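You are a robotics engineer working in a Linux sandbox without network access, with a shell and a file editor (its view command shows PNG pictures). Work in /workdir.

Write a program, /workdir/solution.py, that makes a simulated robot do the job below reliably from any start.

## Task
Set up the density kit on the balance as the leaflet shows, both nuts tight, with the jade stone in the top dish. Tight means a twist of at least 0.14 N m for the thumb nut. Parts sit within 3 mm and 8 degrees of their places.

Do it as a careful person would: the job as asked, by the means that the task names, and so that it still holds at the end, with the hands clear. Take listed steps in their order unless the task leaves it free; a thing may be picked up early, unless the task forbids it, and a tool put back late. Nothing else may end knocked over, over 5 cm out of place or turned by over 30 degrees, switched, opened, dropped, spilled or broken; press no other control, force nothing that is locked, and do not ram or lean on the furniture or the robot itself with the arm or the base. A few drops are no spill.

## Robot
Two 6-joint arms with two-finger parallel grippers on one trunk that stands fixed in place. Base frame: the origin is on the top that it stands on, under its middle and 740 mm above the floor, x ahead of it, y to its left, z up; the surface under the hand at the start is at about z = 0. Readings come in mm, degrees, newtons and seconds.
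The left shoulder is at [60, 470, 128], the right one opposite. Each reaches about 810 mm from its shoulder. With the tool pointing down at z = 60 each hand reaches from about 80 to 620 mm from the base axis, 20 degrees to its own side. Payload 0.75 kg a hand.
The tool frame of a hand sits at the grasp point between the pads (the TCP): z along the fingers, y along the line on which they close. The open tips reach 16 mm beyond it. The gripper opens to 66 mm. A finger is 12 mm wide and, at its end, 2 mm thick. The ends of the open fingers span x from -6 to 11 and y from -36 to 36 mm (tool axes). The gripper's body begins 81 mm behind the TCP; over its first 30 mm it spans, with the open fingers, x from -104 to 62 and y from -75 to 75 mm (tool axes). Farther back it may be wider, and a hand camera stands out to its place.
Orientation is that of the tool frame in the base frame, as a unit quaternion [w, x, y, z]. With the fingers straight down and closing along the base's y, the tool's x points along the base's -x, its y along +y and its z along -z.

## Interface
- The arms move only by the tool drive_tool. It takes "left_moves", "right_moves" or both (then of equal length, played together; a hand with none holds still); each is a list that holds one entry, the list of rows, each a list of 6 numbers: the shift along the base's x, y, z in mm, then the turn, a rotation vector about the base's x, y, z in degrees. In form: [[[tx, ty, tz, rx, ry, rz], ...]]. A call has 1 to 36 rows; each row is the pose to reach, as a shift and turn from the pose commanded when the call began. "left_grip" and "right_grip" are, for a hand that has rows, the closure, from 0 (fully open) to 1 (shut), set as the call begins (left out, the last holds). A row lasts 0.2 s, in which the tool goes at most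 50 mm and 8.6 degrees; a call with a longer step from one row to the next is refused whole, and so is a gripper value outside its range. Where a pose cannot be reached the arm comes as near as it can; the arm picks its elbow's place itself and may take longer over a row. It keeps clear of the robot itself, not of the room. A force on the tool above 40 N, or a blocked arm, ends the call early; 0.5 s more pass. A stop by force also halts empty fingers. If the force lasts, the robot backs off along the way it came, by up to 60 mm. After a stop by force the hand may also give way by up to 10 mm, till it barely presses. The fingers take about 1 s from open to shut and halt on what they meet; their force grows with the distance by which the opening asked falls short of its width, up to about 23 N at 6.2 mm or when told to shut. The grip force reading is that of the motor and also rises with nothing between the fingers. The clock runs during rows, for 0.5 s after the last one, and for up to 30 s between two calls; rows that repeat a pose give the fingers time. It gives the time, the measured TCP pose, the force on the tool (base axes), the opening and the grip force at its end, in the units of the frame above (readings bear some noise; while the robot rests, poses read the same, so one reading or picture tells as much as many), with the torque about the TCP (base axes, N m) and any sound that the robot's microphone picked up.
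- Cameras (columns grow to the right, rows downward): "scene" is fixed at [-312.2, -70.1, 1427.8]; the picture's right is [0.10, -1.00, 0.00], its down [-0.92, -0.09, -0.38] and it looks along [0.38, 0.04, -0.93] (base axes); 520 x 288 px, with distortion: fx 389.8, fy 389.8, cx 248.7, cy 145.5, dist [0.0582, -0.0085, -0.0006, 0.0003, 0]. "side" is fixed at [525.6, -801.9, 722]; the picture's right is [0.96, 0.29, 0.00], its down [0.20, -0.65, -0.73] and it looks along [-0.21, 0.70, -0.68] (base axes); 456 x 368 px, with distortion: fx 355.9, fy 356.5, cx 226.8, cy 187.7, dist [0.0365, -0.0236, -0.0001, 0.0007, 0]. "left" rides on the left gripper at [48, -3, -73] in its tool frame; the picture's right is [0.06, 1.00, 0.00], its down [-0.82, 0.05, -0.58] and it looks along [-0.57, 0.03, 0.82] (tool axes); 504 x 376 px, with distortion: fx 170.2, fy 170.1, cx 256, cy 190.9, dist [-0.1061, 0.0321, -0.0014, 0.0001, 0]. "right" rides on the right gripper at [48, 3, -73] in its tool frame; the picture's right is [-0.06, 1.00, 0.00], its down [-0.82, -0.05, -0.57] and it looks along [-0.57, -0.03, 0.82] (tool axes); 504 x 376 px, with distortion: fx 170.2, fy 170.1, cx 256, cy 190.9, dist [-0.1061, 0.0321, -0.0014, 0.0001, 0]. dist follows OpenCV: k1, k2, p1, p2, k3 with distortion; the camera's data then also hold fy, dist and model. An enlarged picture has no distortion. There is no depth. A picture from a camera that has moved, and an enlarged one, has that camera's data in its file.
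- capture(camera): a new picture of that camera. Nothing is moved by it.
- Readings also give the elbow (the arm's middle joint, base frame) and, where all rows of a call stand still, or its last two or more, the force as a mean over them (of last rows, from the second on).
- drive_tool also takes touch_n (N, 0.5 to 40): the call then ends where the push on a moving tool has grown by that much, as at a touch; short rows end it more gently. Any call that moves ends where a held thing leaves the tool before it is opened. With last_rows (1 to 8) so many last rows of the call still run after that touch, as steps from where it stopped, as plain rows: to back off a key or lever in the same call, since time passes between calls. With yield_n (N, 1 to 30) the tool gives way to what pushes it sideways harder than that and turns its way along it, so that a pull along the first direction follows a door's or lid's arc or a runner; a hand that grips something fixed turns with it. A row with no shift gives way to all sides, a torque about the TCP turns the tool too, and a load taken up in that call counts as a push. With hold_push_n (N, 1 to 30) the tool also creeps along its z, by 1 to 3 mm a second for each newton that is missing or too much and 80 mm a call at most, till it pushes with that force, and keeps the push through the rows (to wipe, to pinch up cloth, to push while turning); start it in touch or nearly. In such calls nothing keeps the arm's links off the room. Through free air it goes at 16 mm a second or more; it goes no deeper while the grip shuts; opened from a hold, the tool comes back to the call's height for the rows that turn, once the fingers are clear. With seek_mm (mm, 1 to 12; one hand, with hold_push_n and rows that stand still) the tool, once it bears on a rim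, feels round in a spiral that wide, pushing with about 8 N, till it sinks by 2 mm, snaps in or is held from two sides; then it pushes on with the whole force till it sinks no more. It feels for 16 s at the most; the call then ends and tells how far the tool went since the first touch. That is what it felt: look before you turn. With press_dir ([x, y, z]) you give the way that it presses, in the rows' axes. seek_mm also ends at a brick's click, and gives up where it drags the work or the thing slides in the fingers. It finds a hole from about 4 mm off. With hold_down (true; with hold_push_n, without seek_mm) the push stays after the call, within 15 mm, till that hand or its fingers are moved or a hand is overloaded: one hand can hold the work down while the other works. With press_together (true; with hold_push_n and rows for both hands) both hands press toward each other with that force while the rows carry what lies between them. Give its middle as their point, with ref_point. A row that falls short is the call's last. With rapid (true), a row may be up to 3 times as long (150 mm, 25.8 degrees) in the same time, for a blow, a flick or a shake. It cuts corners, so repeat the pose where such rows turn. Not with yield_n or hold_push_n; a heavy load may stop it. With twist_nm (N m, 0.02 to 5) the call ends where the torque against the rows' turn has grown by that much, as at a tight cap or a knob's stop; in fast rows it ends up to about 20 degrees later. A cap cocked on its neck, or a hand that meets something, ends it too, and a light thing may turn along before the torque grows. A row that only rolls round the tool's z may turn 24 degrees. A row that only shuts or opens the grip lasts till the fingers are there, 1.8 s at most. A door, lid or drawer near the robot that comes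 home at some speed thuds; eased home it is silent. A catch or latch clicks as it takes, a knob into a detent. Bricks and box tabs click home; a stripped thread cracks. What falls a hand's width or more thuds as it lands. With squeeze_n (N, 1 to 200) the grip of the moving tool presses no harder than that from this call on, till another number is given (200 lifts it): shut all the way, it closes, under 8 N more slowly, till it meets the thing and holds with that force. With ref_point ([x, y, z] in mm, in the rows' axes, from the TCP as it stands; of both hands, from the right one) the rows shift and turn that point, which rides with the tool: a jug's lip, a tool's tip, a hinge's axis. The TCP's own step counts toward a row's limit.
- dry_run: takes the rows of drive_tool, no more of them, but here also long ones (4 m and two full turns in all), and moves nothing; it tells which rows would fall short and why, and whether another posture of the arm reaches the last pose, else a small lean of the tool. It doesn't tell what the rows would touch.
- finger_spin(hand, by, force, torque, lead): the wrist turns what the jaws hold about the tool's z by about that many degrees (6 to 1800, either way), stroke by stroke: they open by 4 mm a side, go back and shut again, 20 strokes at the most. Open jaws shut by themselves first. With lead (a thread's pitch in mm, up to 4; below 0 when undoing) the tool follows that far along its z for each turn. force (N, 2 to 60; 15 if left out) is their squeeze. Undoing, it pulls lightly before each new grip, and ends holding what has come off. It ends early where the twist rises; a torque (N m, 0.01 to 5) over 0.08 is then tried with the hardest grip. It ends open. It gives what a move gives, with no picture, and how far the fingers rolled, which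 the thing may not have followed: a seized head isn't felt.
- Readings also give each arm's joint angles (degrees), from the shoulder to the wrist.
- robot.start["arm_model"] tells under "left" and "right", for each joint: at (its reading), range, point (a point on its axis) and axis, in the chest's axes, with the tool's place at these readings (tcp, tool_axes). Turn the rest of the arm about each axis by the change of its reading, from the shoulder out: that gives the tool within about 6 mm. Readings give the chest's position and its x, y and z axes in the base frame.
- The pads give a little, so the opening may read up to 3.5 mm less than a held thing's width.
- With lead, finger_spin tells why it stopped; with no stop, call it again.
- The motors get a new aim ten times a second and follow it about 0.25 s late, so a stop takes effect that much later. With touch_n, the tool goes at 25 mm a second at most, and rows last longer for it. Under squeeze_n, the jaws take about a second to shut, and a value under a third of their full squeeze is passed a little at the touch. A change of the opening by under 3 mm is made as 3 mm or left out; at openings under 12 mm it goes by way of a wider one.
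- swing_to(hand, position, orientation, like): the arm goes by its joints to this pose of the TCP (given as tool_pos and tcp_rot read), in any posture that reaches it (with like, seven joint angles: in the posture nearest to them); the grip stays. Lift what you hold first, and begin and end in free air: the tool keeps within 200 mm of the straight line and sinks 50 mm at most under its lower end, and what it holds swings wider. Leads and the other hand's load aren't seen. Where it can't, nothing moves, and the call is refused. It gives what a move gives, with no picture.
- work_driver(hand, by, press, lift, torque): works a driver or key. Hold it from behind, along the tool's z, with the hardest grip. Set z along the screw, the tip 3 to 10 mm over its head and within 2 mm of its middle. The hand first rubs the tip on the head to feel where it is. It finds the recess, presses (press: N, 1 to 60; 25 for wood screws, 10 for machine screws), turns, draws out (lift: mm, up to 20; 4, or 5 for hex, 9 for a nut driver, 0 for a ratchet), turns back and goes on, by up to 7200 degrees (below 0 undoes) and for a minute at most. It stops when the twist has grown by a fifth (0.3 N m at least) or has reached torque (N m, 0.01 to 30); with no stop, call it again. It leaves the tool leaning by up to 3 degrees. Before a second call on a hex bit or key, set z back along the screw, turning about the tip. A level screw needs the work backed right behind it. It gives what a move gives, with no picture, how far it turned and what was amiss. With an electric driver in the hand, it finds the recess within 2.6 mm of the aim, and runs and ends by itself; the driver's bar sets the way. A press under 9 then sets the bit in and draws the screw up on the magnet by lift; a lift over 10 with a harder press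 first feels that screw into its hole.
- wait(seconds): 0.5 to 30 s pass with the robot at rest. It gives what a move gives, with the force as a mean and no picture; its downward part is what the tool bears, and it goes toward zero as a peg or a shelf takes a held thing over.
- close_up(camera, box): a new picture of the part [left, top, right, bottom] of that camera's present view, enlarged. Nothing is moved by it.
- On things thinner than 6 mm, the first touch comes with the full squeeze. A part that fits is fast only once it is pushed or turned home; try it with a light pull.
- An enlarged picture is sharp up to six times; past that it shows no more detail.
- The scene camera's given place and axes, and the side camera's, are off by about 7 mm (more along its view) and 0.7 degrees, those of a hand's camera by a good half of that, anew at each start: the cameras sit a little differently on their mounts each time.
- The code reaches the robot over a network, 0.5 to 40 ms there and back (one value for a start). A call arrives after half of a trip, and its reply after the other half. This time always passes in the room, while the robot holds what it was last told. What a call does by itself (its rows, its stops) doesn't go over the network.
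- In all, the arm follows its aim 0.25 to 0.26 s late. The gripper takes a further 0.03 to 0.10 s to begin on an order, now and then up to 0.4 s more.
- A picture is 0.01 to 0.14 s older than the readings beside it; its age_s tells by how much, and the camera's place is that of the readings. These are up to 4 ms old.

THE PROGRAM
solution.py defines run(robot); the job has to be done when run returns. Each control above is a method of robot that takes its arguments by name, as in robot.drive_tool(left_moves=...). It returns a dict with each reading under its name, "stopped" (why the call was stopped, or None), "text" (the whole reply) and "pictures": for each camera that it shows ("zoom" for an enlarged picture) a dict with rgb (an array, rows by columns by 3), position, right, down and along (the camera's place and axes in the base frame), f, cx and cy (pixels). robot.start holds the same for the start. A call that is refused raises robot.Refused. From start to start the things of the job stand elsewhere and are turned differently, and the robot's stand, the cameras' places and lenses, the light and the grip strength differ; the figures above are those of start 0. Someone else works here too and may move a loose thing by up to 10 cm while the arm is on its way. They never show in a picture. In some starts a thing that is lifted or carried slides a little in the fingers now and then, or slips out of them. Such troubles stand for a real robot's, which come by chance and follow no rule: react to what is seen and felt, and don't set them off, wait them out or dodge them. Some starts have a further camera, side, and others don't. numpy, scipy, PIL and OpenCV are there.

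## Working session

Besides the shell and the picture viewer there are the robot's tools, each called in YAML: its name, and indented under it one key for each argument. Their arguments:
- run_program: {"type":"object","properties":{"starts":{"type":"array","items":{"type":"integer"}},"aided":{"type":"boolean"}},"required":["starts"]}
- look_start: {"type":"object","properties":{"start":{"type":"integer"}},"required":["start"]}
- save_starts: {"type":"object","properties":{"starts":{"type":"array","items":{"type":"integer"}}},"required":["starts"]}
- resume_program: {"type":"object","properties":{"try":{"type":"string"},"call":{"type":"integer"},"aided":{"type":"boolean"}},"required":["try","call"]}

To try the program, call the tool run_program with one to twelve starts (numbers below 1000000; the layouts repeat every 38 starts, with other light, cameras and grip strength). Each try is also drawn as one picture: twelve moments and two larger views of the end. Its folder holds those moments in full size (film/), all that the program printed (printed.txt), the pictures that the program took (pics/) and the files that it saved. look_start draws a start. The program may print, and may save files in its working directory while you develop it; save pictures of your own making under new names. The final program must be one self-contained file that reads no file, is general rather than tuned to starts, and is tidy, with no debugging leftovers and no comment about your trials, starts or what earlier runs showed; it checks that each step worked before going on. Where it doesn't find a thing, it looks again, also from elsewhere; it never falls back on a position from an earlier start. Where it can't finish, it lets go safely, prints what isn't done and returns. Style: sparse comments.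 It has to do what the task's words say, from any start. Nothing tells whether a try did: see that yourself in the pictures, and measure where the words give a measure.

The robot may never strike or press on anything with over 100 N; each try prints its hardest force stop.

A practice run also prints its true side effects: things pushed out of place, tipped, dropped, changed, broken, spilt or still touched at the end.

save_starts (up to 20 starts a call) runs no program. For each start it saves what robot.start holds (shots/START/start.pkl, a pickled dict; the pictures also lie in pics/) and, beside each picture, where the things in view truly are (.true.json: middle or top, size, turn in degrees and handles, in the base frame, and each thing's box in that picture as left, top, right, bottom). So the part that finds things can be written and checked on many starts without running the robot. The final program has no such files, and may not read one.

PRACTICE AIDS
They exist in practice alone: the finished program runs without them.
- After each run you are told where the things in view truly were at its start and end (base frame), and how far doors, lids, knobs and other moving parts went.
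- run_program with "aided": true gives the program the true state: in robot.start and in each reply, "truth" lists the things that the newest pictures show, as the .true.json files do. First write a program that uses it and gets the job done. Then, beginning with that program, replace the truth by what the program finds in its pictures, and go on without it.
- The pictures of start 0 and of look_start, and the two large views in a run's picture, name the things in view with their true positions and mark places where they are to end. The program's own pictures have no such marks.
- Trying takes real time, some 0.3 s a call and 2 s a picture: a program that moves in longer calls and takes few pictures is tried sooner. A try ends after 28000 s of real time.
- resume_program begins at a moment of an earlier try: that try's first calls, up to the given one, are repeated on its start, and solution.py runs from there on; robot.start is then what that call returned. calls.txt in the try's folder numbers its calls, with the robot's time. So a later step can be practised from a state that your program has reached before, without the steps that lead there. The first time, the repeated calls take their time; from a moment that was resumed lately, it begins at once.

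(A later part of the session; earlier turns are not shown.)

```bash
cd /workdir; cat src/f_plan.py src/g_eyes.py
```

```text
# ---------------------------------------------------------------- choosing postures, grips and ways
FOREARM = Shape()
FOREARM.rod(38, -30, 320)
NEVER = 1e3


def opening(width):
    return min(66.0, width + 18)


def strain(arm, q):
    """How awkward the posture is."""
    if q is None or q[2] < 28 or not 14 < q[4] < 121 or abs(q[3]) > 115 or abs(q[5]) > 165 or q[2] > 168:
        return NEVER
    elbow = arm.sign * (arm.base[1] + 306 * np.sin(np.radians(q[1] + 11.2)) * np.sin(np.radians(q[0])))
    if elbow > 535 or abs(q[0]) > 125:
        return NEVER
    return (max(0, 62 - q[2]) / 22) ** 2 + (max(0, 35 - q[4], q[4] - 105) / 14) ** 2 + (q[3] / 80) ** 2 + (q[5] / 170) ** 4


class Planner:
    def __init__(self, arms, things):
        self.arms, self.things = arms, things

    def other(self, arm):
        return self.arms[arm is self.arms[0]]

    def obstacles(self, arm, skip=(), partner=False):
        out = [(s, np.eye(4)) for s in ROOM]
        out += [(t.shape, t.pose) for t in self.things if t.found and t not in skip and t is not arm.held]
        if partner:
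            other = self.other(arm)
            out += other.gripper() + [(FOREARM, chain(other.base, other.q)[2])]
        return out

    @staticmethod
    def room(parts, obstacles, limit):
        for a, A in parts:
            for b, B in obstacles:
                limit = gap(a, A, b, B, limit)
                if limit <= 0:
                    return limit
        return limit

    def crowding(self, arm, T, width, rise, obstacles):
        """How tight it is for the gripper at the pose T and on the way straight up from it."""
        body, fingers = 20.0, 6.0
        for height in np.linspace(0, rise, int(rise / 30) + 2):
            parts = arm.gripper(raised(T, height), width)
            body = self.room(parts[:1], obstacles, body)
            fingers = self.room([(s, raised(S, 5 * (height == 0))) for s, S in parts[1:]], obstacles, fingers)
            if body < 5 or fingers < 2:
                return NEVER
        if self.room([(FOREARM, chain(arm.base, arm.joints(T))[2])], obstacles, 20) < 20:
            return NEVER
        return ((20 - body) / 9) ** 2 + ((6 - fingers) / 2.5) ** 2

    @staticmethod
    def effort(arm, T, rise):
        low = strain(arm, ik(arm.base, T))
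        return NEVER if low == NEVER else 0.6 * low + 0.4 * strain(arm, ik(arm.base, raised(T, rise)))

    def best_pose(self, arm, poses, G, width, rise, obstacles, limit=50.0):
        """Of the poses of a thing, the cost and index of the best one for the grip G."""
        best = limit, None
        for cost, k in sorted((self.effort(arm, X @ G, rise), k) for k, X in enumerate(poses)):
            if cost >= best[0]:
                break
            cost += self.crowding(arm, poses[k] @ G, width, rise, obstacles)
            best = min(best, (cost, k), key=lambda c: c[0])
        return best

    def holds(self, thing, poses, grips, rise, spare):
        """For each arm and grip that will do at one of the poses: the cost and the index of that pose."""
        out = {}
        for arm in self.arms:
            obstacles = self.obstacles(arm, [thing])
            for i, (G, width, _) in enumerate(grips):
                cost, k = self.best_pose(arm, poses, G, min(66, width + spare), rise, obstacles, 15.0)
                if k is not None:
                    out[arm, i] = cost, k
        return out

    def strokes(self, thing, poses, grips, rise, spare):
        """As holds, for poses in a ring round a thread: the start of the longest clockwise stroke."""
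        out = {}
        for arm in self.arms:
            obstacles = self.obstacles(arm, [thing])
            for i, (G, width, _) in enumerate(grips):
                joints = [ik(arm.base, X @ G) for X in poses]
                good = [self.effort(arm, X @ G, 14) < 3 and self.crowding(arm, X @ G, width + spare, 14, obstacles) < 4
                        for X in poses]
                for k, X in enumerate(poses):
                    n = 0
                    while n < 22 and good[k - n] and good[k - n - 1] and norm(joints[k - n] - joints[k - n - 1]) < 45:
                        n += 1
                    cost = 24 / max(n, 1) + self.effort(arm, X @ G, rise) / 2 if n > 1 else NEVER
                    if cost < out.get((arm, i), (20,))[0]:
                        out[arm, i] = cost, k
        return out

    def arc(self, arm, thing, X, G, width):
        """How far the tool, at G on the thing's pose X, can turn clockwise about the thing's axis."""
        obstacles, q = self.obstacles(arm, [thing]), ik(arm.base, X @ G)
        for a in range(5, 330, 5):
            T = X @ rz(-a) @ G
            q = ik(arm.base, T, q)
            if strain(arm, q) > 3.5 or self.crowding(arm, T, width, 0, obstacles) > 5:
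                break
        return a - 5

    def spots(self, thing, arms, count=10):
        """Free places on the table, those first that the arms reach with ease."""
        P = thing.shape.skin()[0] @ thing.pose[:3, :3].T
        pad = Shape()
        pad.rod(np.hypot(P[:, 0], P[:, 1]).max() + 25, 1, 60)
        obstacles = self.obstacles(arms[0], [thing])[1:]
        grid = [(x, y) for x in range(90, 541, 30) for y in range(-420, 421, 30)]
        out = []
        for x, y in sorted(grid, key=lambda p: sum((norm(p - arm.base[:2]) - 380) ** 2 for arm in arms)):
            if all(np.hypot(x - a, y - b) > 50 for a, b in out) and self.room([(pad, shift(x, y))], obstacles, 5) > 4:
                out.append((x, y))
                if len(out) == count:
                    break
        return out

    def stopover(self, thing, rest, grips, first, second):
        """Where to put the thing down so that a hold of first brings it and one of second takes it on.

        Both map (arm, grip index) to a cost; rest is the thing's pose on the table, but for its place."""
        best = NEVER, None, None
        yaws = [rz(a) @ rest for a in range(0, 360, 30)]
        for a, b in ((a, b) for a in self.arms for b in self.arms):
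            ends = [sorted((c, i) for (arm, i), c in end.items() if arm is mine)[:4] for end, mine in ((first, a), (second, b))]
            if not all(ends) or ends[0][0][0] + ends[1][0][0] >= best[0]:
                continue
            obstacles = self.obstacles(a, [thing])
            for x, y in self.spots(thing, (a, b)):
                for Y in yaws if thing.kind.period else yaws[:1]:
                    poses = [shift(x, y) @ Y @ S for S in thing.turns()]
                    total, legs = 0, []
                    for end, arm, later in ((ends[0], a, ends[1][0][0]), (ends[1], b, 0)):
                        leg = best[0] - total - later, None, None
                        for cost, i in end:
                            if cost < leg[0]:
                                G, width, _ = grips[i]
                                more, k = self.best_pose(arm, poses, G, opening(width), 45, obstacles, min(leg[0] - cost, 15))
                                leg = leg if k is None else (cost + more, i, k)
                        if leg[1] is None:
                            break
                        total += leg[0]
                        legs.append(leg)
                    else:
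                        best = total + 0.1, (a, legs[0][1]), poses[legs[0][2]]
        return best

    def meeting(self, giver, G1, G2, thing):
        """The cost and pose of the thing in the air at which the giver, holding it by G1, offers it for the grip G2."""
        taker = self.other(giver)
        for back in (0, 25):
            if self.room(giver.gripper(G1, 28), taker.gripper(G2 @ shift(z=-back), 28), 10) < 10:
                return NEVER, None
        down, across = unit(G1[:3, 2] + G2[:3, 2]), unit(G2[:3, 2] - G1[:3, 2]) * giver.sign
        level = inv(pose((G1[:3, 3] + G2[:3, 3]) / 2, np.c_[np.cross(across, -down), across, -down]))
        poses = [shift(x, y, z) @ rz(yaw) @ ry(pitch) @ rx(roll) @ level for x in (220, 320, 400) for y in (-80, 80)
                 for z in (150, 260) for yaw in (-25, 0, 25) for pitch in (-25, 0) for roll in (-15, 15)]
        obstacles = self.obstacles(giver, [thing])
        costs = [strain(giver, ik(giver.base, X @ G1)) + strain(taker, ik(taker.base, X @ G2)) for X in poses]
        for k in np.argsort(costs)[:40]:
            X = poses[k]
            parts = giver.gripper(X @ G1) + taker.gripper(X @ G2) + [(thing.shape, X)]
            if costs[k] < 20 and self.room(parts, obstacles, 40) >= 40:
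                return costs[k], X
        return NEVER, None

    def view(self, arm, point, distance, taken=()):
        """A pose from which the hand's camera sees the point, unlike the poses taken."""
        obstacles, options = self.obstacles(arm), []
        for azimuth in range(0, 360, 20):
            for tilt in (-10, 5, 20, 35, 50):
                R = rz(azimuth) @ ry(180 - tilt)
                T = pose(point) @ R @ ry(-12) @ shift(z=-distance) @ ry(12) @ shift(-48, 0, 73)
                alike = sum(max(0, 1 - norm(diff(T, S)[3:]) / 90) for S in taken)
                options.append((strain(arm, ik(arm.base, T)) + 6 * alike + (tilt / 70) ** 2, T))
        for cost, T in sorted(options, key=lambda o: o[0]):
            if cost < NEVER and self.room(arm.gripper(T, 66), obstacles, 35) >= 35:
                return T
        return None

    def way(self, arm, T):
        """Joint angles along a clear way to the pose T."""
        start, goal = arm.q, ik(arm.base, T)
        if goal is None:
            raise Trouble('the %s arm does not reach that far' % arm.side)
        obstacles = self.obstacles(arm, partner=True)
        ends = [(fk(arm.base, q)[:3, 3], self.free(arm, q, obstacles, 30)) for q in (start, goal)]

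        def worst(path, floor):
            least = 0.0
            for q in sorted(path, key=lambda q: fk(arm.base, q)[2, 3]):
                p = fk(arm.base, q)[:3, 3]
                need = min([30] + [room - 3 + 0.15 * norm(p - at) for at, room in ends])
                least = min(least, self.free(arm, q, obstacles, need) - need if need > 0 else 0)
                if least <= floor:
                    break
            return least

        best = -15.0, None
        for vias in self.detours(arm, start, goal):
            path = self.sample(arm, [start] + vias + [goal])
            if all(strain(arm, q) < NEVER or min(norm(q - start), norm(q - goal)) < 25 for q in path):
                best = max(best, (worst(path, best[0]), path), key=lambda b: b[0])
                if best[0] == 0:
                    break
        if best[1] is None:
            raise Trouble('the %s arm finds no clear way' % arm.side)
        return best[1]

    def free(self, arm, q, obstacles, limit):
        F = chain(arm.base, q)
        parts = arm.gripper(F[6]) + [(FOREARM, F[2])]
        if arm.held:
            parts.append((arm.held.shape, F[6] @ arm.held.local))
        return self.room(parts, obstacles, limit)

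    @staticmethod
    def sample(arm, corners):
        path = []
        for a, b in zip(corners, corners[1:]):
            n = int(max(norm(diff(fk(arm.base, a), fk(arm.base, b))[:3]) / 18, np.abs(b - a).max() / 4)) + 1
            path += list(np.linspace(a, b, n + 1)[1:])
        return path

    @staticmethod
    def detours(arm, start, goal):
        def above(q, height):
            T = fk(arm.base, q)
            inward = unit(np.r_[arm.base[:2] - T[:2, 3], 0])
            for pull in (0, 20, 45, 75, 110, 150, -40, -90):
                up = ik(arm.base, pose(pull * inward) @ raised(T, height))
                if strain(arm, up) < NEVER:
                    return [up]
            return []

        yield []
        z = [fk(arm.base, q)[2, 3] for q in (start, goal)]
        for top in max(z) + np.array([0, 40, 90, 150]):
            yield above(start, top - z[0]) + above(goal, top - z[1])
        chance = np.random.default_rng(0)
        for _ in range(150):
            a, b = above(start, chance.uniform(10, 150)), above(goal, chance.uniform(10, 150))
            middle = (start + goal) / 2 + chance.normal(0, (12, 15, 20, 15, 15, 25)) - (0, 12, 0, 0, 0, 0)
            yield a + [middle] + b


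# ---------------------------------------------------------------- seeing
class Eyes:
    def __init__(self, robot, belief, arms, things):
        self.robot, self.belief, self.arms, self.things = robot, belief, arms, things
        self.wide = Picture(robot.start['pictures']['scene'])
        self.camera, self.side = Node(belief, None, self.wide.given, spread(7, 7, 14, 0.7, 0.7, 0.7)), 'scene'

    def picture(self, owner, points=None):
        """A picture from the camera of an arm or of the scene, enlarged round the points if they are given."""
        wide, box = owner.wide, None
        if points is not None:
            size = np.array([wide.w, wide.h], float)
            u = np.clip(wide.project(apply(inv(owner.camera.pose), points)), 0, size)
            share = max(((u.max(0) - u.min(0) + 8) / size).max(), 1 / 6)
            corner = np.clip((u.max(0) + u.min(0) - share * size) / 2, 0, (1 - share) * size)
            box = np.r_[corner, corner + share * size].tolist() if share < 0.8 else None
        reply = self.robot.close_up(camera=owner.side, box=box) if box else self.robot.capture(camera=owner.side)
        if owner in self.arms:
            owner.take(reply)
        return Picture(reply['pictures']['zoom' if box else owner.side])

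    def screens(self, owner, skip=None):
        """What may stand in the camera's way."""
        out = [(t.shape, t.pose) for t in self.things if t.found and t is not skip]
        for arm in self.arms:
            out += arm.gripper()[arm is owner:]
        return out

    def measure(self, node, shape, pic, owner, screens, wider=None):
        cov = 2 * self.belief.doubt(node, owner.camera) + spread(0.3, 0.3, 0.3, 0.2, 0.2, 0.2)
        cov = cov if wider is None else cov + wider
        found = fit([(pic, owner.camera.pose, screens)], [(shape, np.eye(4))], node.pose, cov)
        if found:
            found.pull = (found.H + np.linalg.inv(cov)) @ untwist(inv(node.pose) @ found.T)
        return found

    def accept(self, node, found, owner):
        """Take in a fit, trusting it no further than the shapes are right."""
        to_eye = inv(node.pose) @ owner.camera.pose[:, 3]
        model = spread(0.05, 0.05, 0.05, 0.06, 0.06, 0.06)
        model[:3, :3] += 0.003 ** 2 * np.outer(to_eye[:3], to_eye[:3])
        cap = np.linalg.inv(np.eye(6) + found.H @ model)
        self.belief.learn(self.belief.between(node, owner.camera), cap @ found.H, cap @ found.pull)

    def match(self, thing, pic, owner, wider=None):
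        """Fit the thing in the picture: True, False, or None where too little of it shows."""
        found = self.measure(thing, thing.shape, pic, owner, self.screens(owner, thing), wider)
        if found is None or found.count < 14:
            return None
        if found.score < 0.42 or found.odd > 25:
            return False
        if wider is not None:
            thing.loosen(wider)
        self.accept(thing, found, owner)
        return True

    def calibrate(self, arm):
        """Find the camera's place on the hand from the fingers in its picture."""
        found = self.measure(arm.hand, fingertips_shape(arm.width), self.picture(arm), arm, [])
        if found and found.score > 0.5:
            self.accept(arm.hand, found, arm)
            return True
        return False
```

```bash
cd /workdir; cat src/h_job.py
```

```text
# ---------------------------------------------------------------- the job
def corners(T, xs, ys, zs):
    return apply(T, [(x, y, z) for x in xs for y in ys for z in zs])


def bounds(thing, margin=0.0):
    low, high = thing.shape.skin()[1:]
    return corners(thing.pose, *zip(low - margin, high + margin))


def step(name, base, seat, gate, slack, lift=45):
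    """The gate is the height over the seat at which the part first meets a rim; slack is the room it has there."""
    return SimpleNamespace(name=name, base=base, seat=seat, gate=gate, slack=slack, lift=lift)


STEPS = [
    step('collar', 'balance', shift(z=41.5), 22.5, 0.9),
    step('frame', 'balance', shift(z=53), 11, 0.8),
    step('weight', 'frame', shift(79.7, 0, 12), 11, 0.9),
    step('weight', 'frame', shift(-79.7, 0, 12), 11, 0.9),
    step('bridge', 'balance', shift(z=36.5), 5, 0.5),
    step('beaker', 'bridge', shift(z=39), 6, 1.0),
    step('post', 'bridge', shift(0, -43.1, 41), 14, 0.35),
    step('thermometer', 'post', shift(0, 25, 10), 68, 0.9, lift=80),
    step('bar', 'frame', shift(z=129), 22, 0.7),
    step('nut', 'frame', shift(50, 0, 139), 12, 0.7),
    step('nut', 'frame', shift(-50, 0, 139), 12, 0.7),
    step('hanger', 'bar', shift(z=-92), 102, 1.5, lift=112),
    step('dish', 'hanger', shift(z=112.2), 6.8, 0.8),
    step('jade', 'dish', shift(z=12), 5, 1.5),
]
TIPS = (4, 0, 12)
GRID = np.mgrid[-3:3.1:0.25, -3:3.1:0.25].reshape(2, -1).T
FLAT = spread(0, 0, 0.3, 0.15, 0.15, 0)


class Job:
    def __init__(self, robot):
        self.robot, self.belief = robot, Belief()
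        self.arms = [Arm(robot, self.belief, side) for side in ('left', 'right')]
        names = ['balance', 'holder', 'leaflet'] + [s.name for s in STEPS]
        self.things = [Thing(self.belief, name) for name in names]
        self.eyes = Eyes(robot, self.belief, self.arms, self.things)
        self.plan = Planner(self.arms, self.things)
        self.chance = np.random.default_rng(0)
        self.placed = []

    def the(self, name):
        return next(t for t in self.things if t.name == name)

    # ------------------------------------------------------------ moving about
    def go(self, arm, T, **options):
        stopped = arm.follow(self.plan.way(arm, T), **options)
        if stopped:
            raise Trouble('the %s arm was stopped: %s' % (arm.side, stopped))

    def slide(self, arm, T, pace=0.4, **options):
        stopped = arm.follow(arm.line(T), pace, **options)
        if stopped:
            raise Trouble('the %s arm was stopped: %s' % (arm.side, stopped))

    def hop(self, arm, T, rise, free=True):
        stopped = arm.hop(T, rise, free)
        if stopped:
            raise Trouble('the %s arm was stopped: %s' % (arm.side, stopped))

    def park(self, arm):
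        T = shift(300, 480 * arm.sign - 20, 300) @ ry(175)
        if norm(diff(T, arm.hand.pose)[:3]) > 30:
            self.go(arm, T, rest=0)

    def use(self, arm):
        self.park(self.plan.other(arm))

    def learn_arm(self, arm):
        """Learn the camera's place on the hand, then the joints' offsets from views of the balance."""
        for width in (66, 26):
            arm.grip(width)
            self.eyes.calibrate(arm)
        arm.grip(66)
        self.use(arm)
        balance, taken, good = self.the('balance'), [], 0
        for distance in (260, 220, 190, 190, 220):
            T = self.plan.view(arm, apply(balance.pose, (0, -15, 42)), distance, taken)
            if T is not None and good < 3:
                taken.append(T)
                self.go(arm, T)
                good += bool(self.eyes.match(balance, self.eyes.picture(arm, bounds(balance, 15)), arm))
        if not good:
            raise Trouble('the %s hand does not see the balance' % arm.side)

    # ------------------------------------------------------------ looking
    def see(self, arm, thing, wider=None):
        margin = 4 + 2.5 * np.sqrt(np.diag(self.belief.doubt(thing, arm.camera))[:3].max())
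        pic = self.eyes.picture(arm, bounds(thing, margin))
        if thing.parent in self.things:
            self.eyes.match(thing.parent, pic, arm)
        return self.eyes.match(thing, pic, arm, wider)

    def see_held(self, arm, pic=None):
        thing = arm.held
        A = adjoint(inv(thing.local) @ shift(4, 0, 10))
        thing.loosen(A @ spread(0.1, 0.02, 0.1, 0.05, 0.25, 0.05) @ A.T)
        pic = pic or self.eyes.picture(arm, bounds(thing, 4))
        seen = self.eyes.match(thing, pic, arm)
        if seen is False:
            seen = self.eyes.match(thing, pic, arm, A @ spread(2, 0.2, 2, 1, 6, 1) @ A.T)
        return seen

    def see_seat(self, arm, base, seat, whole=False):
        """One picture of the held thing with its seat and what is round it."""
        low, high = arm.held.shape.skin()[1:]
        points = np.r_[corners(arm.held.pose, *zip(low - 3, np.r_[high[:2] + 3, min(high[2], 25)])),
                       corners(base.pose @ seat, *zip(low - 6, np.r_[high[:2] + 6, 5]))]
        pic = self.eyes.picture(arm, np.r_[points, bounds(self.the('balance')), bounds(base)] if whole else points)
        seen = [self.eyes.match(t, pic, arm) for t in [self.the('balance')] + self.placed]
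        return self.see_held(arm, pic), any(seen)

    # ------------------------------------------------------------ taking and setting down
    def settle(self, arm, goal, point, limits, tries=5):
        """Hop until the point, carried by the tool, is within the limits of where the tool's pose goal has it."""
        bias = np.zeros(6)
        for attempt in range(tries + 1):
            miss = np.r_[apply(arm.hand.pose, point) - apply(goal, point), diff(arm.hand.pose, goal)[3:]]
            share = np.abs(miss) / limits
            if max(norm(share[:2]), *share[2:]) < 1 + 0.1 * attempt:
                return True
            bias += 0.3 * np.clip(miss, -2, 2) * (attempt > 0)
            if attempt < tries:
                self.hop(arm, moved(goal, -bias), 5)
        return False

    def close_on(self, arm, thing, G, width):
        arm.grip(0)
        if not width - 5 < arm.width < width + 3:
            raise Trouble('the grip on the %s reads %.1f mm' % (thing.name, arm.width))
        thing.hang_on(arm.hand)
        arm.held = thing
        A = adjoint(G @ shift(4, 0, 10))
        thing.loosen(A @ spread(0.5, 2, 0.4, 1.5, 1.0, 2 * bool(thing.kind.period)) @ A.T)
        off = untwist(inv(G @ shift(4, 0, 10)) @ inv(thing.local) @ shift(4, 0, 10))
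        H = np.linalg.inv(spread(99, 0.25, 99, 0.6, 99, 0.6 if thing.name in ('bar', 'bridge', 'post') else 99))
        self.belief.learn(np.linalg.inv(A) @ self.belief.between(thing, arm.hand), H, H @ off)

    def pick(self, arm, thing, G, width, lift):
        self.use(arm)
        arm.grip(opening(width))
        self.go(arm, raised(thing.pose @ G, 45))
        if not self.see(arm, thing):
            raise Trouble('the %s is not where it was' % thing.name)
        self.slide(arm, raised(thing.pose @ G, 24))
        self.see(arm, thing)
        self.settle(arm, raised(thing.pose @ G, 24), TIPS, (3.5, 3.5, 6, 2, 2, 2))
        self.slide(arm, raised(thing.pose @ G, 7))
        self.see(arm, thing)
        self.slide(arm, thing.pose @ G, 0.2)
        self.settle(arm, thing.pose @ G, TIPS, (1.5, 1.5, 1.1, 1.5, 1.5, 1.5))
        home = thing.pose
        self.close_on(arm, thing, G, width)
        for height in np.linspace(0, lift, int(lift / 50) + 2)[1:]:
            self.slide(arm, raised(home, height) @ inv(thing.local))
            self.see_held(arm)

    def let_go(self, arm, base, seat, sigma):
        thing = arm.held
        arm.relax()
        thing.hang_on(base)
        width, arm.held = arm.width, None
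        arm.grip(min(66, width + 14))
        if seat is not None:
            thing.put(base, seat, spread(*sigma))
        self.slide(arm, raised(arm.hand.pose, 30))

    def height(self, thing, base, seat):
        return (inv(seat) @ thing.on(base))[2, 3]

    def lower(self, arm, base, seat, height):
        """Straight down to the height over the seat, or as far as it goes."""
        thing = arm.held
        goal = raised(base.pose @ seat if base else seat, height) @ inv(thing.local)
        self.slide(arm, goal, 0.2, free=False, rest=1)
        return self.height(thing, base, seat)

    def put_down(self, arm, X):
        thing = arm.held
        self.go(arm, raised(X, 40) @ inv(thing.local))
        self.see_held(arm)
        self.slide(arm, raised(X, 5) @ inv(thing.local))
        self.settle(arm, raised(X, 5) @ inv(thing.local), TIPS, (4, 4, 3, 1.2, 1.2, 4))
        self.lower(arm, None, X, -2.5)
        self.let_go(arm, None, None, None)
        A = adjoint(inv(thing.pose) @ pose(thing.pose[:3, 3]))
        thing.loosen(A @ spread(1.5, 1.5, 2, 2, 2, 2) @ A.T)
        d = diff(thing.pose, X)
        self.belief.pin(thing, None, moved(X, d * (1, 1, 0, 0, 0, 1)), (5, 5, 5, 5, 5, 5))

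    def sink(self, arm, base, seat, bias):
        """Lower the held thing in its hole as far as it goes; gives the height left."""
        thing = arm.held
        now, stride = self.height(thing, base, seat), 6
        for _ in range(10):
            goal = raised(moved(base.pose @ seat, -bias), max(now - stride, -1.5 if now < 8 else 3))
            self.slide(arm, goal @ inv(thing.local), 0.25, free=False, rest=1)
            before, now = now, self.height(thing, base, seat)
            if now < 0.8 or now > before - 1.5:
                break
            stride = min(2 * stride, 25)
        self.see_seat(arm, base, seat)
        return self.height(thing, base, seat)

    def insert(self, arm, base, seat, s, enough=1.5):
        """Tap the held thing onto its seat, learning from each miss where the arm lands and where the hole is."""
        thing = arm.held
        self.go(arm, raised(base.pose @ seat, s.gate + 22) @ inv(thing.local))
        self.see_seat(arm, base, seat, whole=True)
        self.see_seat(arm, base, seat)
        self.slide(arm, raised(base.pose @ seat, s.gate + 5) @ inv(thing.local), 0.3)
        self.see_seat(arm, base, seat)
        level, bias, odds, taps = s.gate, np.zeros(6), None, 0
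        for _ in range(40):
            if odds is None:
                odds = (1 + (GRID ** 2).sum(1) / 0.7) ** -2.2
            aside = np.r_[max(GRID, key=lambda p: odds @ np.exp(-((GRID - p) ** 2).sum(1) / 0.7)), 0, 0, 0, 0]
            low = max(level - 4.5, -2)
            self.hop(arm, raised(moved(base.pose @ seat, aside - bias), low) @ inv(thing.local), level + 4 - low, False)
            self.see_seat(arm, base, seat)
            miss, now = diff(thing.pose, base.pose @ seat), self.height(thing, base, seat)
            if now < level - 2 or now < enough:
                level = now if now < 0.8 else self.sink(arm, base, seat, bias - aside)
                if level < enough:
                    return
                odds = None
            else:
                taps += 1
                bias += max(0.4, 0.9 - 0.2 * taps) * np.clip(miss - aside, -2.5, 2.5) * (1, 1, 0, 0, 0, thing.kind.period > 0)
                odds = odds * (1 - 0.7 * np.exp(-((GRID - miss[:2]) ** 2).sum(1) / (2 * s.slack ** 2)))
        raise Trouble('the %s does not go in' % thing.name)

    def seats(self, s):
        base = next(t for t in self.things if t.name == s.base)
        seat = s.seat
        if s.name == 'post' and apply(base.on(self.the('balance')), seat[:3, 3])[1] > 0:
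            seat = rz(180) @ seat
        return base, seat

    def hand_over(self, giver, X, G, width):
        taker, thing = self.plan.other(giver), giver.held
        taker.grip(28)
        self.go(giver, X @ inv(thing.local))
        self.see_held(giver)
        for back in (60, 28, 0):
            T = thing.pose @ G @ shift(z=-back)
            (self.go if back == 60 else self.slide)(taker, T)
            if not self.see(taker, thing) and back == 28:
                raise Trouble('the %s hand does not see the %s' % (taker.side, thing.name))
        self.settle(taker, thing.pose @ G, TIPS, (1.3, 1.3, 1.3, 1.2, 1.2, 1.2))
        self.close_on(taker, thing, G, width)
        giver.held = None
        giver.grip(28)
        self.slide(giver, giver.hand.pose @ shift(z=-50))
        self.park(giver)
        self.see_held(taker)

    def fetch(self, thing, base, seat, s):
        """Get the thing into a hand that can set it on its seat; gives that arm and the seat as turned for it."""
        grips, lying = thing.kind.grips, thing.pose[2, 2] < 0.7
        seats = [seat @ S for S in thing.turns()]
        finish = self.plan.strokes if s.name == 'nut' else self.plan.holds
        ends = finish(thing, [base.pose @ X for X in seats], grips, s.gate + 22, 12)
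        onward = {key: cost + grips[key[1]][2] for key, (cost, _) in ends.items()}
        takes, meetings = lying_post_grips() if lying else grips, {}
        for _ in range(3):
            turns = thing.turns()
            starts = self.plan.holds(thing, [thing.pose @ S for S in turns], takes, s.lift, 18)
            if lying and not meetings:
                for giver in self.arms:
                    last = sorted((c, i) for (arm, i), c in onward.items() if arm is not giver)[:2]
                    for j in {j for j, (G, _, _) in enumerate(takes) if (thing.pose @ G)[2, 2] < -0.8}:
                        for cost, i in last:
                            more, X = self.plan.meeting(giver, takes[j][0], grips[i][0], thing)
                            if cost + more / 2 < meetings.get((giver, j), (50,))[0]:
                                meetings[giver, j] = cost + more / 2 + takes[j][2], i, X
                onward = {key: m[0] for key, m in meetings.items()}
            cost, key = min(((starts[k][0] + onward[k], k) for k in starts if k in onward), default=(NEVER, None),
                            key=lambda c: c[0])
            spot = None
            if cost > min(onward.values(), default=0) + 4 and thing.parent is None:
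                first = {k: c + takes[k[1]][2] / 2 for k, (c, _) in starts.items()}
                rest = shift(*-thing.pose[:2, 3]) @ thing.pose
                other, via, X = self.plan.stopover(thing, rest, takes, first, onward)
                if other + 2 < cost:
                    key, spot = via, X
            if key is None:
                break
            (arm, i), (G, width, _) = key, takes[key[1]]
            thing.relabel(turns[starts[key][1]])
            self.pick(arm, thing, G, width, s.lift)
            if spot is not None:
                self.put_down(arm, spot)
                continue
            if lying:
                _, i, X = meetings[key]
                self.hand_over(arm, X, *grips[i][:2])
                arm = self.plan.other(arm)
            return arm, seats[ends[arm, i][1]]
        raise Trouble('no grip brings the %s to its place' % thing.name)

    def mount(self, s):
        base, seat = self.seats(s)
        goal = (base.pose @ seat)[:3, 3]
        side = min(self.arms, key=lambda arm: norm(goal - arm.base))
        thing = min((t for t in self.things if t.name == s.name and not t.done),
                    key=lambda t: norm(t.pose[:3, 3] - side.base))
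        arm, seat = self.fetch(thing, base, seat, s)
        self.insert(arm, base, seat, s)
        self.let_go(arm, base, seat, (s.slack / 2, s.slack / 2, 0.5, 0.5, 0.5, 1))
        self.see(arm, thing)
        thing.done = True
        self.placed.append(thing)
```

```bash
cd /workdir; cat dev_tail.py main_a.py build.py plans.py off.py v.py
```

```text
# ================================================================ DEV ONLY
import pickle, time, traceback, os, sys
np.set_printoptions(precision=2, suppress=True, linewidth=200)
class Recorder:
    def __init__(s, robot, n0=0):
        s.robot, s.start, s.n, s.log, s.clock = robot, robot.start, n0, [], 0
        s.Refused = getattr(robot, 'Refused', Exception)
    def __getattr__(s, name):
        def call(**k):
            r = getattr(s.robot, name)(**k); s.n += 1; s.clock = r.get('clock', s.clock)
            s.log.append((s.n, name, k, {a: b for a, b in r.items() if a not in ('pictures',)}))
            if r.get('stopped'): say('STOPPED', r['stopped'])
            if 'sound' in r.get('text', '') or 'heard' in r.get('text', ''): say('SOUND', [l for l in r['text'].split('\n') if 'sound' in l or 'heard' in l])
            return r
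        return call
REC = None; OUT = None; T0 = time.time()
def say(*a):
    if OUT: print('%4d %5.0f' % (REC.n, time.time() - T0), *a, file=OUT, flush=True)
def save_state(job, path, extra=None):
    nodes = job.belief.nodes; ix = lambda n: None if n is None else nodes.index(n)
    st = dict(P=job.belief.P, n=REC.n, extra=extra, placed=[ix(t) for t in job.placed], nodes=[], arms=[], wide={})
    for n in nodes:
        st['nodes'].append({k: (ix(v) if k == 'parent' else v) for k, v in vars(n).items() if k in ('parent', 'local', 'found', 'done', 'q', 'offset', 'play') })
    for a in job.arms: st['arms'].append(dict(aim=a.aim, width=a.width, x=a.lag.x, P=a.lag.P, held=ix(a.held)))
    pickle.dump(st, open(path, 'wb'))
def load_state(job, path):
    st = pickle.load(open(path, 'rb')); nodes = job.belief.nodes; job.belief.P = st['P']
    for n, d in zip(nodes, st['nodes']):
        for k, v in d.items(): setattr(n, k, (None if v is None else nodes[v]) if k == 'parent' else v)
    for a, d in zip(job.arms, st['arms']):
        a.aim, a.width, a.lag.x, a.lag.P, a.held = d['aim'], d['width'], d['x'], d['P'], None if d['held'] is None else nodes[d['held']]
        a.hand.nudge(np.zeros(len(st['P'])))
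    job.placed = [nodes[i] for i in st['placed']]
    return st
def truth_pose(t):
    c = np.array(t['centre'], float); n = t['name']
    if n == 'density balance': return shift(c[0], c[1]) @ rz(t['yaw']) @ shift(y=20)
    if n == 'leaflet': return shift(c[0], c[1]) @ rz(t['yaw']) @ shift(y=-96)
    if n == 'thermometer post': return None
    return shift(c[0], c[1], t['foot_top_z'][0]) @ rz(t['yaw'])
NAMES = {'density balance': 'balance', 'dust collar': 'collar', 'weighing frame': 'frame', 'counterweight': 'weight', 'beaker bridge': 'bridge', 'small beaker': 'beaker', 'thermometer post': 'post', 'thermometer': 'thermometer', 'cross bar': 'bar', 'basket hanger': 'hanger', 'weighing dish': 'dish', 'jade stone': 'jade', 'thumb nut': 'nut', 'parts holder': 'holder', 'leaflet': 'leaflet'}
def post_poses(t):
    c = np.array(t['centre'], float); up = t['foot_top_z'][1] > 20
    rests = [rx(90)] if up else [rx(90) @ rz(90), rx(90) @ rz(-90)]
    return [pose([c[0], c[1], 17.3 if up else 4.9]) @ rz(t['yaw'] + a) @ R @ shift(0, -13.3, -39) for R in rests for a in (0, 90, 180, 270)]
def set_truth(job, truth, post=0):
    for t in truth:
        name = NAMES[t['name']]; th = next((x for x in job.things if x.name == name and not x.found), None)
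        if th is None: continue
        T = post_poses(t)[post] if name == 'post' else truth_pose(t)
        A = adjoint(inv(T) @ pose(T[:3, 3]))
        th.put(None, T, A @ (spread(2, 2, 0, 0, 0, 2 if th.kind.period else .1) + FLAT * (30 if name == 'post' else 1)) @ A.T); th.found = True
    for name, p in (('hanger', (52, -6, 26)), ('thermometer', (-5, -6, 60))):
        job.the(name).put(job.the('holder'), pose(p), spread(1, 1, .4, 1, 1, .1))
    if not job.the('leaflet').found:
        job.the('leaflet').put(None, shift(525, -40) @ rz(-90), np.eye(6)); job.the('leaflet').found = True
SHOW = {'n': None}
def flush_show():
    if SHOW['n'] is not None: cv2.imwrite('v/%04d.jpg' % SHOW['n'], SHOW['im'], [1, 88]); SHOW['n'] = None
def hook(job):
    os.makedirs('v', exist_ok=True); os.makedirs('m', exist_ok=True)
    measure = job.eyes.measure
    def m(node, shape, pic, owner, screens, wider=None):
        T_before, doubt = node.pose, job.belief.doubt(node, owner.camera)
        f = measure(node, shape, pic, owner, screens, wider); name = getattr(node, 'name', 'fingers')
        if SHOW['n'] != REC.n:
            flush_show(); SHOW.update(n=REC.n, im=cv2.resize(cv2.cvtColor(pic.rgb, cv2.COLOR_RGB2BGR), None, fx=1.5, fy=1.5), k=0, recs=[])
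            cv2.putText(SHOW['im'], '%d %s' % (REC.n, owner.side), (4, 16), 0, .55, (0, 0, 255), 1, cv2.LINE_AA)
        if f and f.count >= 14:
            C = inv(owner.camera.pose); o = outline(pic, shape, C @ f.T, [(s, C @ S) for s, S in screens], 6)
            col = [(0, 0, 255), (0, 255, 0), (255, 255, 0), (255, 0, 255), (0, 255, 255)][SHOW['k'] % 5]; SHOW['k'] += 1
            for u in o.u: cv2.circle(SHOW['im'], tuple(int(round(a)) for a in ((u + .5) * 1.5 - .5) * 8), 6, col, -1, cv2.LINE_AA, 3)
            cv2.putText(SHOW['im'], '%s %.2f n%d odd%.0f' % (name, f.score, f.count, f.odd), (4, 16 + 16 * SHOW['k']), 0, .45, col, 1, cv2.LINE_AA)
            say('    fit %s%s %.2f n%d odd %.1f' % (name, '' if wider is None else '(wide)', f.score, f.count, f.odd), untwist(inv(T_before) @ f.T))
            SHOW['recs'].append(dict(name=name, T=C @ f.T, T0=C @ T_before, doubt=doubt, score=f.score, count=f.count, odd=f.odd, held=getattr(owner, 'held', None) is node))
            st = dict(recs=SHOW['recs'], side=owner.side, cam=dict(f=pic.f[0], fy=pic.f[1], cx=pic.c[0], cy=pic.c[1], dist=pic.dist), C=owner.camera.pose,
                      things=[(t.name, C @ t.pose) for t in job.things if t.found], hands=[(a.side, C @ a.hand.pose, a.width) for a in job.arms])
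            pickle.dump(st, open('m/%04d.pkl' % REC.n, 'wb'))
        return f
    job.eyes.measure = m
    def wrap_(name, before=None, after=None):
        fn = getattr(job, name, None)
        if fn is None: return
        def w(*a, **k):
            if before: say(name, before(*a, **k))
            r = fn(*a, **k)
            if after: say(name + '>', after(r, *a, **k))
            return r
        setattr(job, name, w)
    def rel(arm, base, seat):
        d = untwist(inv(seat) @ arm.held.on(base)); sd = np.sqrt(np.diag(job.belief.doubt(arm.held, base)))
        return '%s sd %s F %s' % (d, sd[:3], arm.reply[arm.side + '_force'])
    tilt = lambda T: 'tilt %.0f' % angle(T[:3, 2], -UP)
    wrap_('pick', lambda arm, thing, G, width, lift: '%s %s %s q %s' % (arm.side, thing.name, tilt(thing.pose @ G), ik(arm.base, thing.pose @ G).round(0)))
    wrap_('close_on', lambda arm, thing, G, width: untwist(inv(G) @ inv(thing.pose) @ arm.hand.pose), lambda r, arm, thing, G, width: 'width %.1f' % arm.width)
    wrap_('sink', None, lambda r, arm, *a: '%.1f' % r)
    wrap_('insert', lambda arm, base, seat, s, *a: '%s %s q %s' % (arm.side, s.name, ik(arm.base, base.pose @ seat @ inv(arm.held.local)).round(0)))
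    wrap_('see_seat', None, lambda r, arm, base, seat, *a, **k: '%s %s' % (r, rel(arm, base, seat)))
    wrap_('lower', None, lambda r, arm, base, seat, h: 'to %.1f %s' % (h, rel(arm, base, seat)))
    wrap_('put_down', lambda arm, X: X[:3, 3]); wrap_('hand_over', lambda arm, X, *a: X[:3, 3])
    def after_settle(r, arm, goal, point, *a, **k):
        return '%s %s' % (r, np.r_[apply(arm.hand.pose, point) - apply(goal, point), diff(arm.hand.pose, goal)[3:]])
    wrap_('settle', None, after_settle)
    wrap_('learn_arm', None, lambda r, arm: 'offsets %s sd %s' % (arm.hand.offset, np.sqrt(np.diag(job.belief.P)[arm.hand.slot])))
    job.wrap_, job.rel = wrap_, rel
def begin(robot):
    """Sets up the recorder and the job, from a checkpoint where RESUME names one."""
    global REC, OUT
    OUT = open('log.txt', 'w'); REC = Recorder(robot)
    if RESUME:
        REC.start = pickle.load(open(os.path.dirname(RESUME) + '/start.pkl', 'rb'))
    pickle.dump(REC.start, open('start.pkl', 'wb'))
    job = Job(REC); st = None
    if RESUME:
        st = load_state(job, RESUME); REC.n = st['n']
    hook(job)
    return job, st
def finish():
    flush_show(); pickle.dump(REC.log, open('calls.pkl', 'wb')); say('END clock', REC.clock, 'cpu %.0f' % time.process_time())
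def checkpoint(job, tag, extra=None):
    save_state(job, 'ck_%s.pkl' % tag, extra); say('CHECKPOINT', tag, 'call', REC.n)
def survey_shots(job, robot):
    """Scene tiles and hand pictures, with the truth, for offline work on the detector."""
    shots, truth = [], {}
    def note(r):
        for t in r.get('truth') or []: truth[t['name'], tuple(np.round(np.array(t['centre']) / 8))] = t
    note(robot.start)
    def keep(owner, r, key):
        note(r); d = dict(r['pictures'][key]); d['rgb'] = cv2.imencode('.png', d['rgb'])[1]
        shots.append(dict(side=owner.side, zoom=key == 'zoom', data=d, C=owner.camera.pose, hands=[(a.side, a.hand.q, a.width) for a in job.arms]))
    r = REC.capture(camera='scene'); keep(job.eyes, r, 'scene')
    wide = job.eyes.wide
    u = wide.project(apply(inv(wide.given), corners(np.eye(4), (0, 620), (-540, 500), (0, 60))))
    size = np.array([wide.w, wide.h], float); lo, hi = np.clip(u.min(0), 0, size), np.clip(u.max(0), 0, size)
    tile = size / (wide.f[0] / 1500 * 1) / 1.0 * 0 + size / np.clip(1550 / wide.f[0], 3, 6)
    n = np.ceil((hi - lo - 0.15 * tile) / (0.85 * tile)).astype(int)
    for x in np.linspace(lo[0], hi[0] - tile[0], n[0]):
        for y in np.linspace(lo[1], hi[1] - tile[1], n[1]):
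            keep(job.eyes, REC.close_up(camera='scene', box=[x, y, x + tile[0], y + tile[1]]), 'zoom')
    for arm in job.arms:
        arm.grip(66)
        for x, y, az in ((230, 300, 65), (330, 380, 140)):
            job.go(arm, shift(x, y * arm.sign, 330) @ rz(-az * arm.sign) @ ry(180))
            keep(arm, REC.capture(camera=arm.side), arm.side)
            for bx, by in ((40, 30), (234, 30), (40, 174), (234, 174)):
                keep(arm, REC.close_up(camera=arm.side, box=[bx, by, bx + 230, by + 172]), 'zoom')
        job.park(arm)
    pickle.dump(dict(shots=shots, truth=list(truth.values())), open('survey.pkl', 'wb'))
    return list(truth.values())

def screw_test(job, arm, nut, base, seat, s):
    G = inv(nut.local); G = nut.kind.grips[int(np.argmin([norm(diff(g[0], rz(yaw_of(g[0] @ inv(G))) @ G)[3:]) for g in nut.kind.grips]))][0]
    job.go(arm, raised(base.pose @ seat, s.gate + 22) @ inv(nut.local))
    job.see_seat(arm, base, seat, whole=True); job.see_seat(arm, base, seat)
    job.slide(arm, raised(base.pose @ seat, s.gate + 5) @ inv(nut.local), 0.3); job.see_seat(arm, base, seat)
    bias = np.zeros(6)
    for k in range(8):
        job.hop(arm, raised(moved(base.pose @ seat, -bias), s.gate - 4.5) @ inv(nut.local), 8.5, False); job.see_seat(arm, base, seat)
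        miss = diff(nut.pose, base.pose @ seat)
        if miss[2] < s.gate - 2 or k > 1 and norm(miss[:2]) < .5: break
        bias += .5 * miss * (1, 1, 0, 0, 0, 0)
    job.sink(arm, base, seat, bias)
    lead = 1.0
    def X(): return base.pose @ seat @ shift(*(inv(seat) @ nut.on(base))[:3, 3])
    span = job.plan.arc(arm, nut, X(), G, 34); say('span', span)
    for stroke in range(int(ARGS[1])):
        X0, H = X(), inv(X()) @ arm.hand.pose
        path, q = [], arm.q
        for a in np.linspace(0, span, int(span / 5) + 1)[1:]:
            q = ik(arm.base, raised(X0, -lead * a / 360 - (1 if stroke == 0 else 0)) @ rz(-a) @ H, q); path.append(q)
        stopped = arm.follow(path, 1, False, twist_nm=0.22)
        r = arm.reply
        say('STROKE', stroke, 'turned %.0f' % wrap(yaw_of(X0 @ H) - yaw_of(arm.hand.pose) - 150) .__add__(150), stopped, 'F', r[arm.side + '_force'], 'T', r[arm.side + '_torque'], 'w', arm.width)
        if stopped: say(r['text'])
        if arm.held:
            job.see_seat(arm, base, seat); arm.relax(); nut.hang_on(base); arm.held = None
        else: arm.relax()
        arm.grip(36)
        nut.local = seat @ shift(0, 0, job.height(nut, base, seat)); nut.loosen(spread(.3, .3, 1.0, .3, .3, 0))
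        turned = wrap(yaw_of(X0 @ H) - yaw_of(arm.hand.pose) - 150) + 150
        path, q = [], arm.q
        for a in np.linspace(turned, 0, int(abs(turned) / 5) + 2)[1:]:
            q = ik(arm.base, X() @ rz(-a) @ G, q); path.append(q)
        arm.follow(path, 1)
        base.loosen(spread(.05, .05, .05, .4, .4, .5))
        pic = job.eyes.picture(arm, corners(base.pose @ seat, (-25, 25), (-25, 25), (-20, 25)))
        seen = [job.eyes.match(t, pic, arm) for t in (job.the('bar'), base, nut)]
        say('NUT', seen, 'height %.2f' % job.height(nut, base, seat))
        if stopped and stroke > 0 and turned < 20 or seen[2] is False and stroke < 2: break
        job.settle(arm, X() @ G, TIPS, (1.5, 1.5, 1.3, 1.5, 1.5, 3))
        arm.grip(0); say('width', arm.width)
        if not 17 < arm.width < 25: arm.grip(36); break
    if arm.width < 30: arm.grip(36)
    job.slide(arm, raised(arm.hand.pose, 30))
    nut.done = True; job.placed.append(nut)

def run(robot):
    job, st = begin(robot)
    try:
        key = int(abs(REC.start['left_tool_pos'][0]) * 10) % 1000
        todo = PLANS.get(key, list(range(14)))
        if st is None:
            for arm in job.arms: job.park(arm)
            truth = survey_shots(job, robot)
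            set_truth(job, truth)
            bal, post = job.the('balance'), job.the('post')
            job.eyes.match(bal, job.eyes.picture(job.eyes, bounds(bal, 30)), job.eyes)
            t = next(t for t in truth if t['name'] == 'thermometer post')
            pic = job.eyes.picture(job.eyes, bounds(post, 40)); sc = []
            for T in post_poses(t):
                post.local = T; f = job.eyes.measure(post, post.shape, pic, job.eyes, []); sc.append(f.score if f else 0)
            T = post_poses(t)[int(np.argmax(sc))]; A = adjoint(inv(T) @ pose(T[:3, 3])); post.put(None, T, A @ spread(2, 2, 1, 2, 2, 2) @ A.T); say('post', np.array(sc))
            if todo:
                for arm in job.arms: job.learn_arm(arm)
            checkpoint(job, '0', 0)
        for n, k in enumerate(todo):
            if st and n < st['extra']: continue
            s = STEPS[k]; say('=== STEP', k, s.name)
            if s.name == 'nut':
                base, seat = job.seats(s); goal = (base.pose @ seat)[:3, 3]
                side = min(job.arms, key=lambda arm: norm(goal - arm.base))
                nut = min((t for t in job.things if t.name == 'nut' and not t.done), key=lambda t: norm(t.pose[:3, 3] - side.base))
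                arm, seat = job.fetch(nut, base, seat, s); screw_test(job, arm, nut, base, seat, s)
            else: job.mount(s)
            checkpoint(job, str(n + 1), n + 1)
    except Exception:
        say(traceback.format_exc()); print(traceback.format_exc()[-300:])
    finish()

PLANS={109: [4, 6, 7], 623: [1, 8, 9], 692: [1, 8, 9], 871: [4, 6, 7], 559: [1, 8, 11, 12, 13], 171: [4, 6, 7], 983: [0, 1, 2, 3], 726: [1, 8, 11, 12, 13], 537: [4, 6, 7], 930: [1, 4, 5], 342: [1, 8, 9], 532: [1, 8, 11, 12, 13]}
import sys,glob
def core(): return ''.join(open(f).read() for f in sorted(glob.glob('/workdir/src/*.py')))
if __name__=='__main__':
    if sys.argv[1]=='final': src=core()
    else:
        res=repr('/workdir/runs/'+sys.argv[2]) if len(sys.argv)>2 and sys.argv[2]!='-' else 'None'
        src='import faulthandler; faulthandler.dump_traceback_later(6000, exit=True)\n'+core()+open('dev_tail.py').read()+f'\nRESUME={res}\nARGS={sys.argv[3:]!r}\n'+open(sys.argv[1]).read()
    compile(src,'solution.py','exec'); open('/workdir/solution.py','w').write(src); print('built',len(src.split('\n')),'lines')
import pickle,sys
def key(i): return int(abs(pickle.load(open(f'/workdir/shots/{i}/start.pkl','rb'))['left_tool_pos'][0])*10)%1000
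def write(main,plans):
    s=open(main).read().split('\nPLANS=')[0]; d={key(i):v for i,v in plans.items()}; assert len(d)==len(plans)
    open(main,'w').write(s+'\nPLANS=%r\n'%d)
import os; os.environ.setdefault('OMP_NUM_THREADS','1'); os.environ.setdefault('OPENBLAS_NUM_THREADS','1')
import build as _b
exec(compile(_b.core()+open('/workdir/dev_tail.py').read(),'core','exec'))
from mont import mont
from truth import truth
import sys,glob
from mont import mont
run=sys.argv[1]; fs=sorted(glob.glob(f'runs/{run}/v/*.jpg')); sel=[]
for a in sys.argv[2].split(','):
    lo,hi=(a.split('-')*2)[:2]; sel+=[f for f in fs if int(lo)<=int(f[-8:-4])<=int(hi)]
mont(sel,'tmp/a.png',int(sys.argv[3]) if len(sys.argv)>3 else 4,float(sys.argv[4]) if len(sys.argv)>4 else .62)
```

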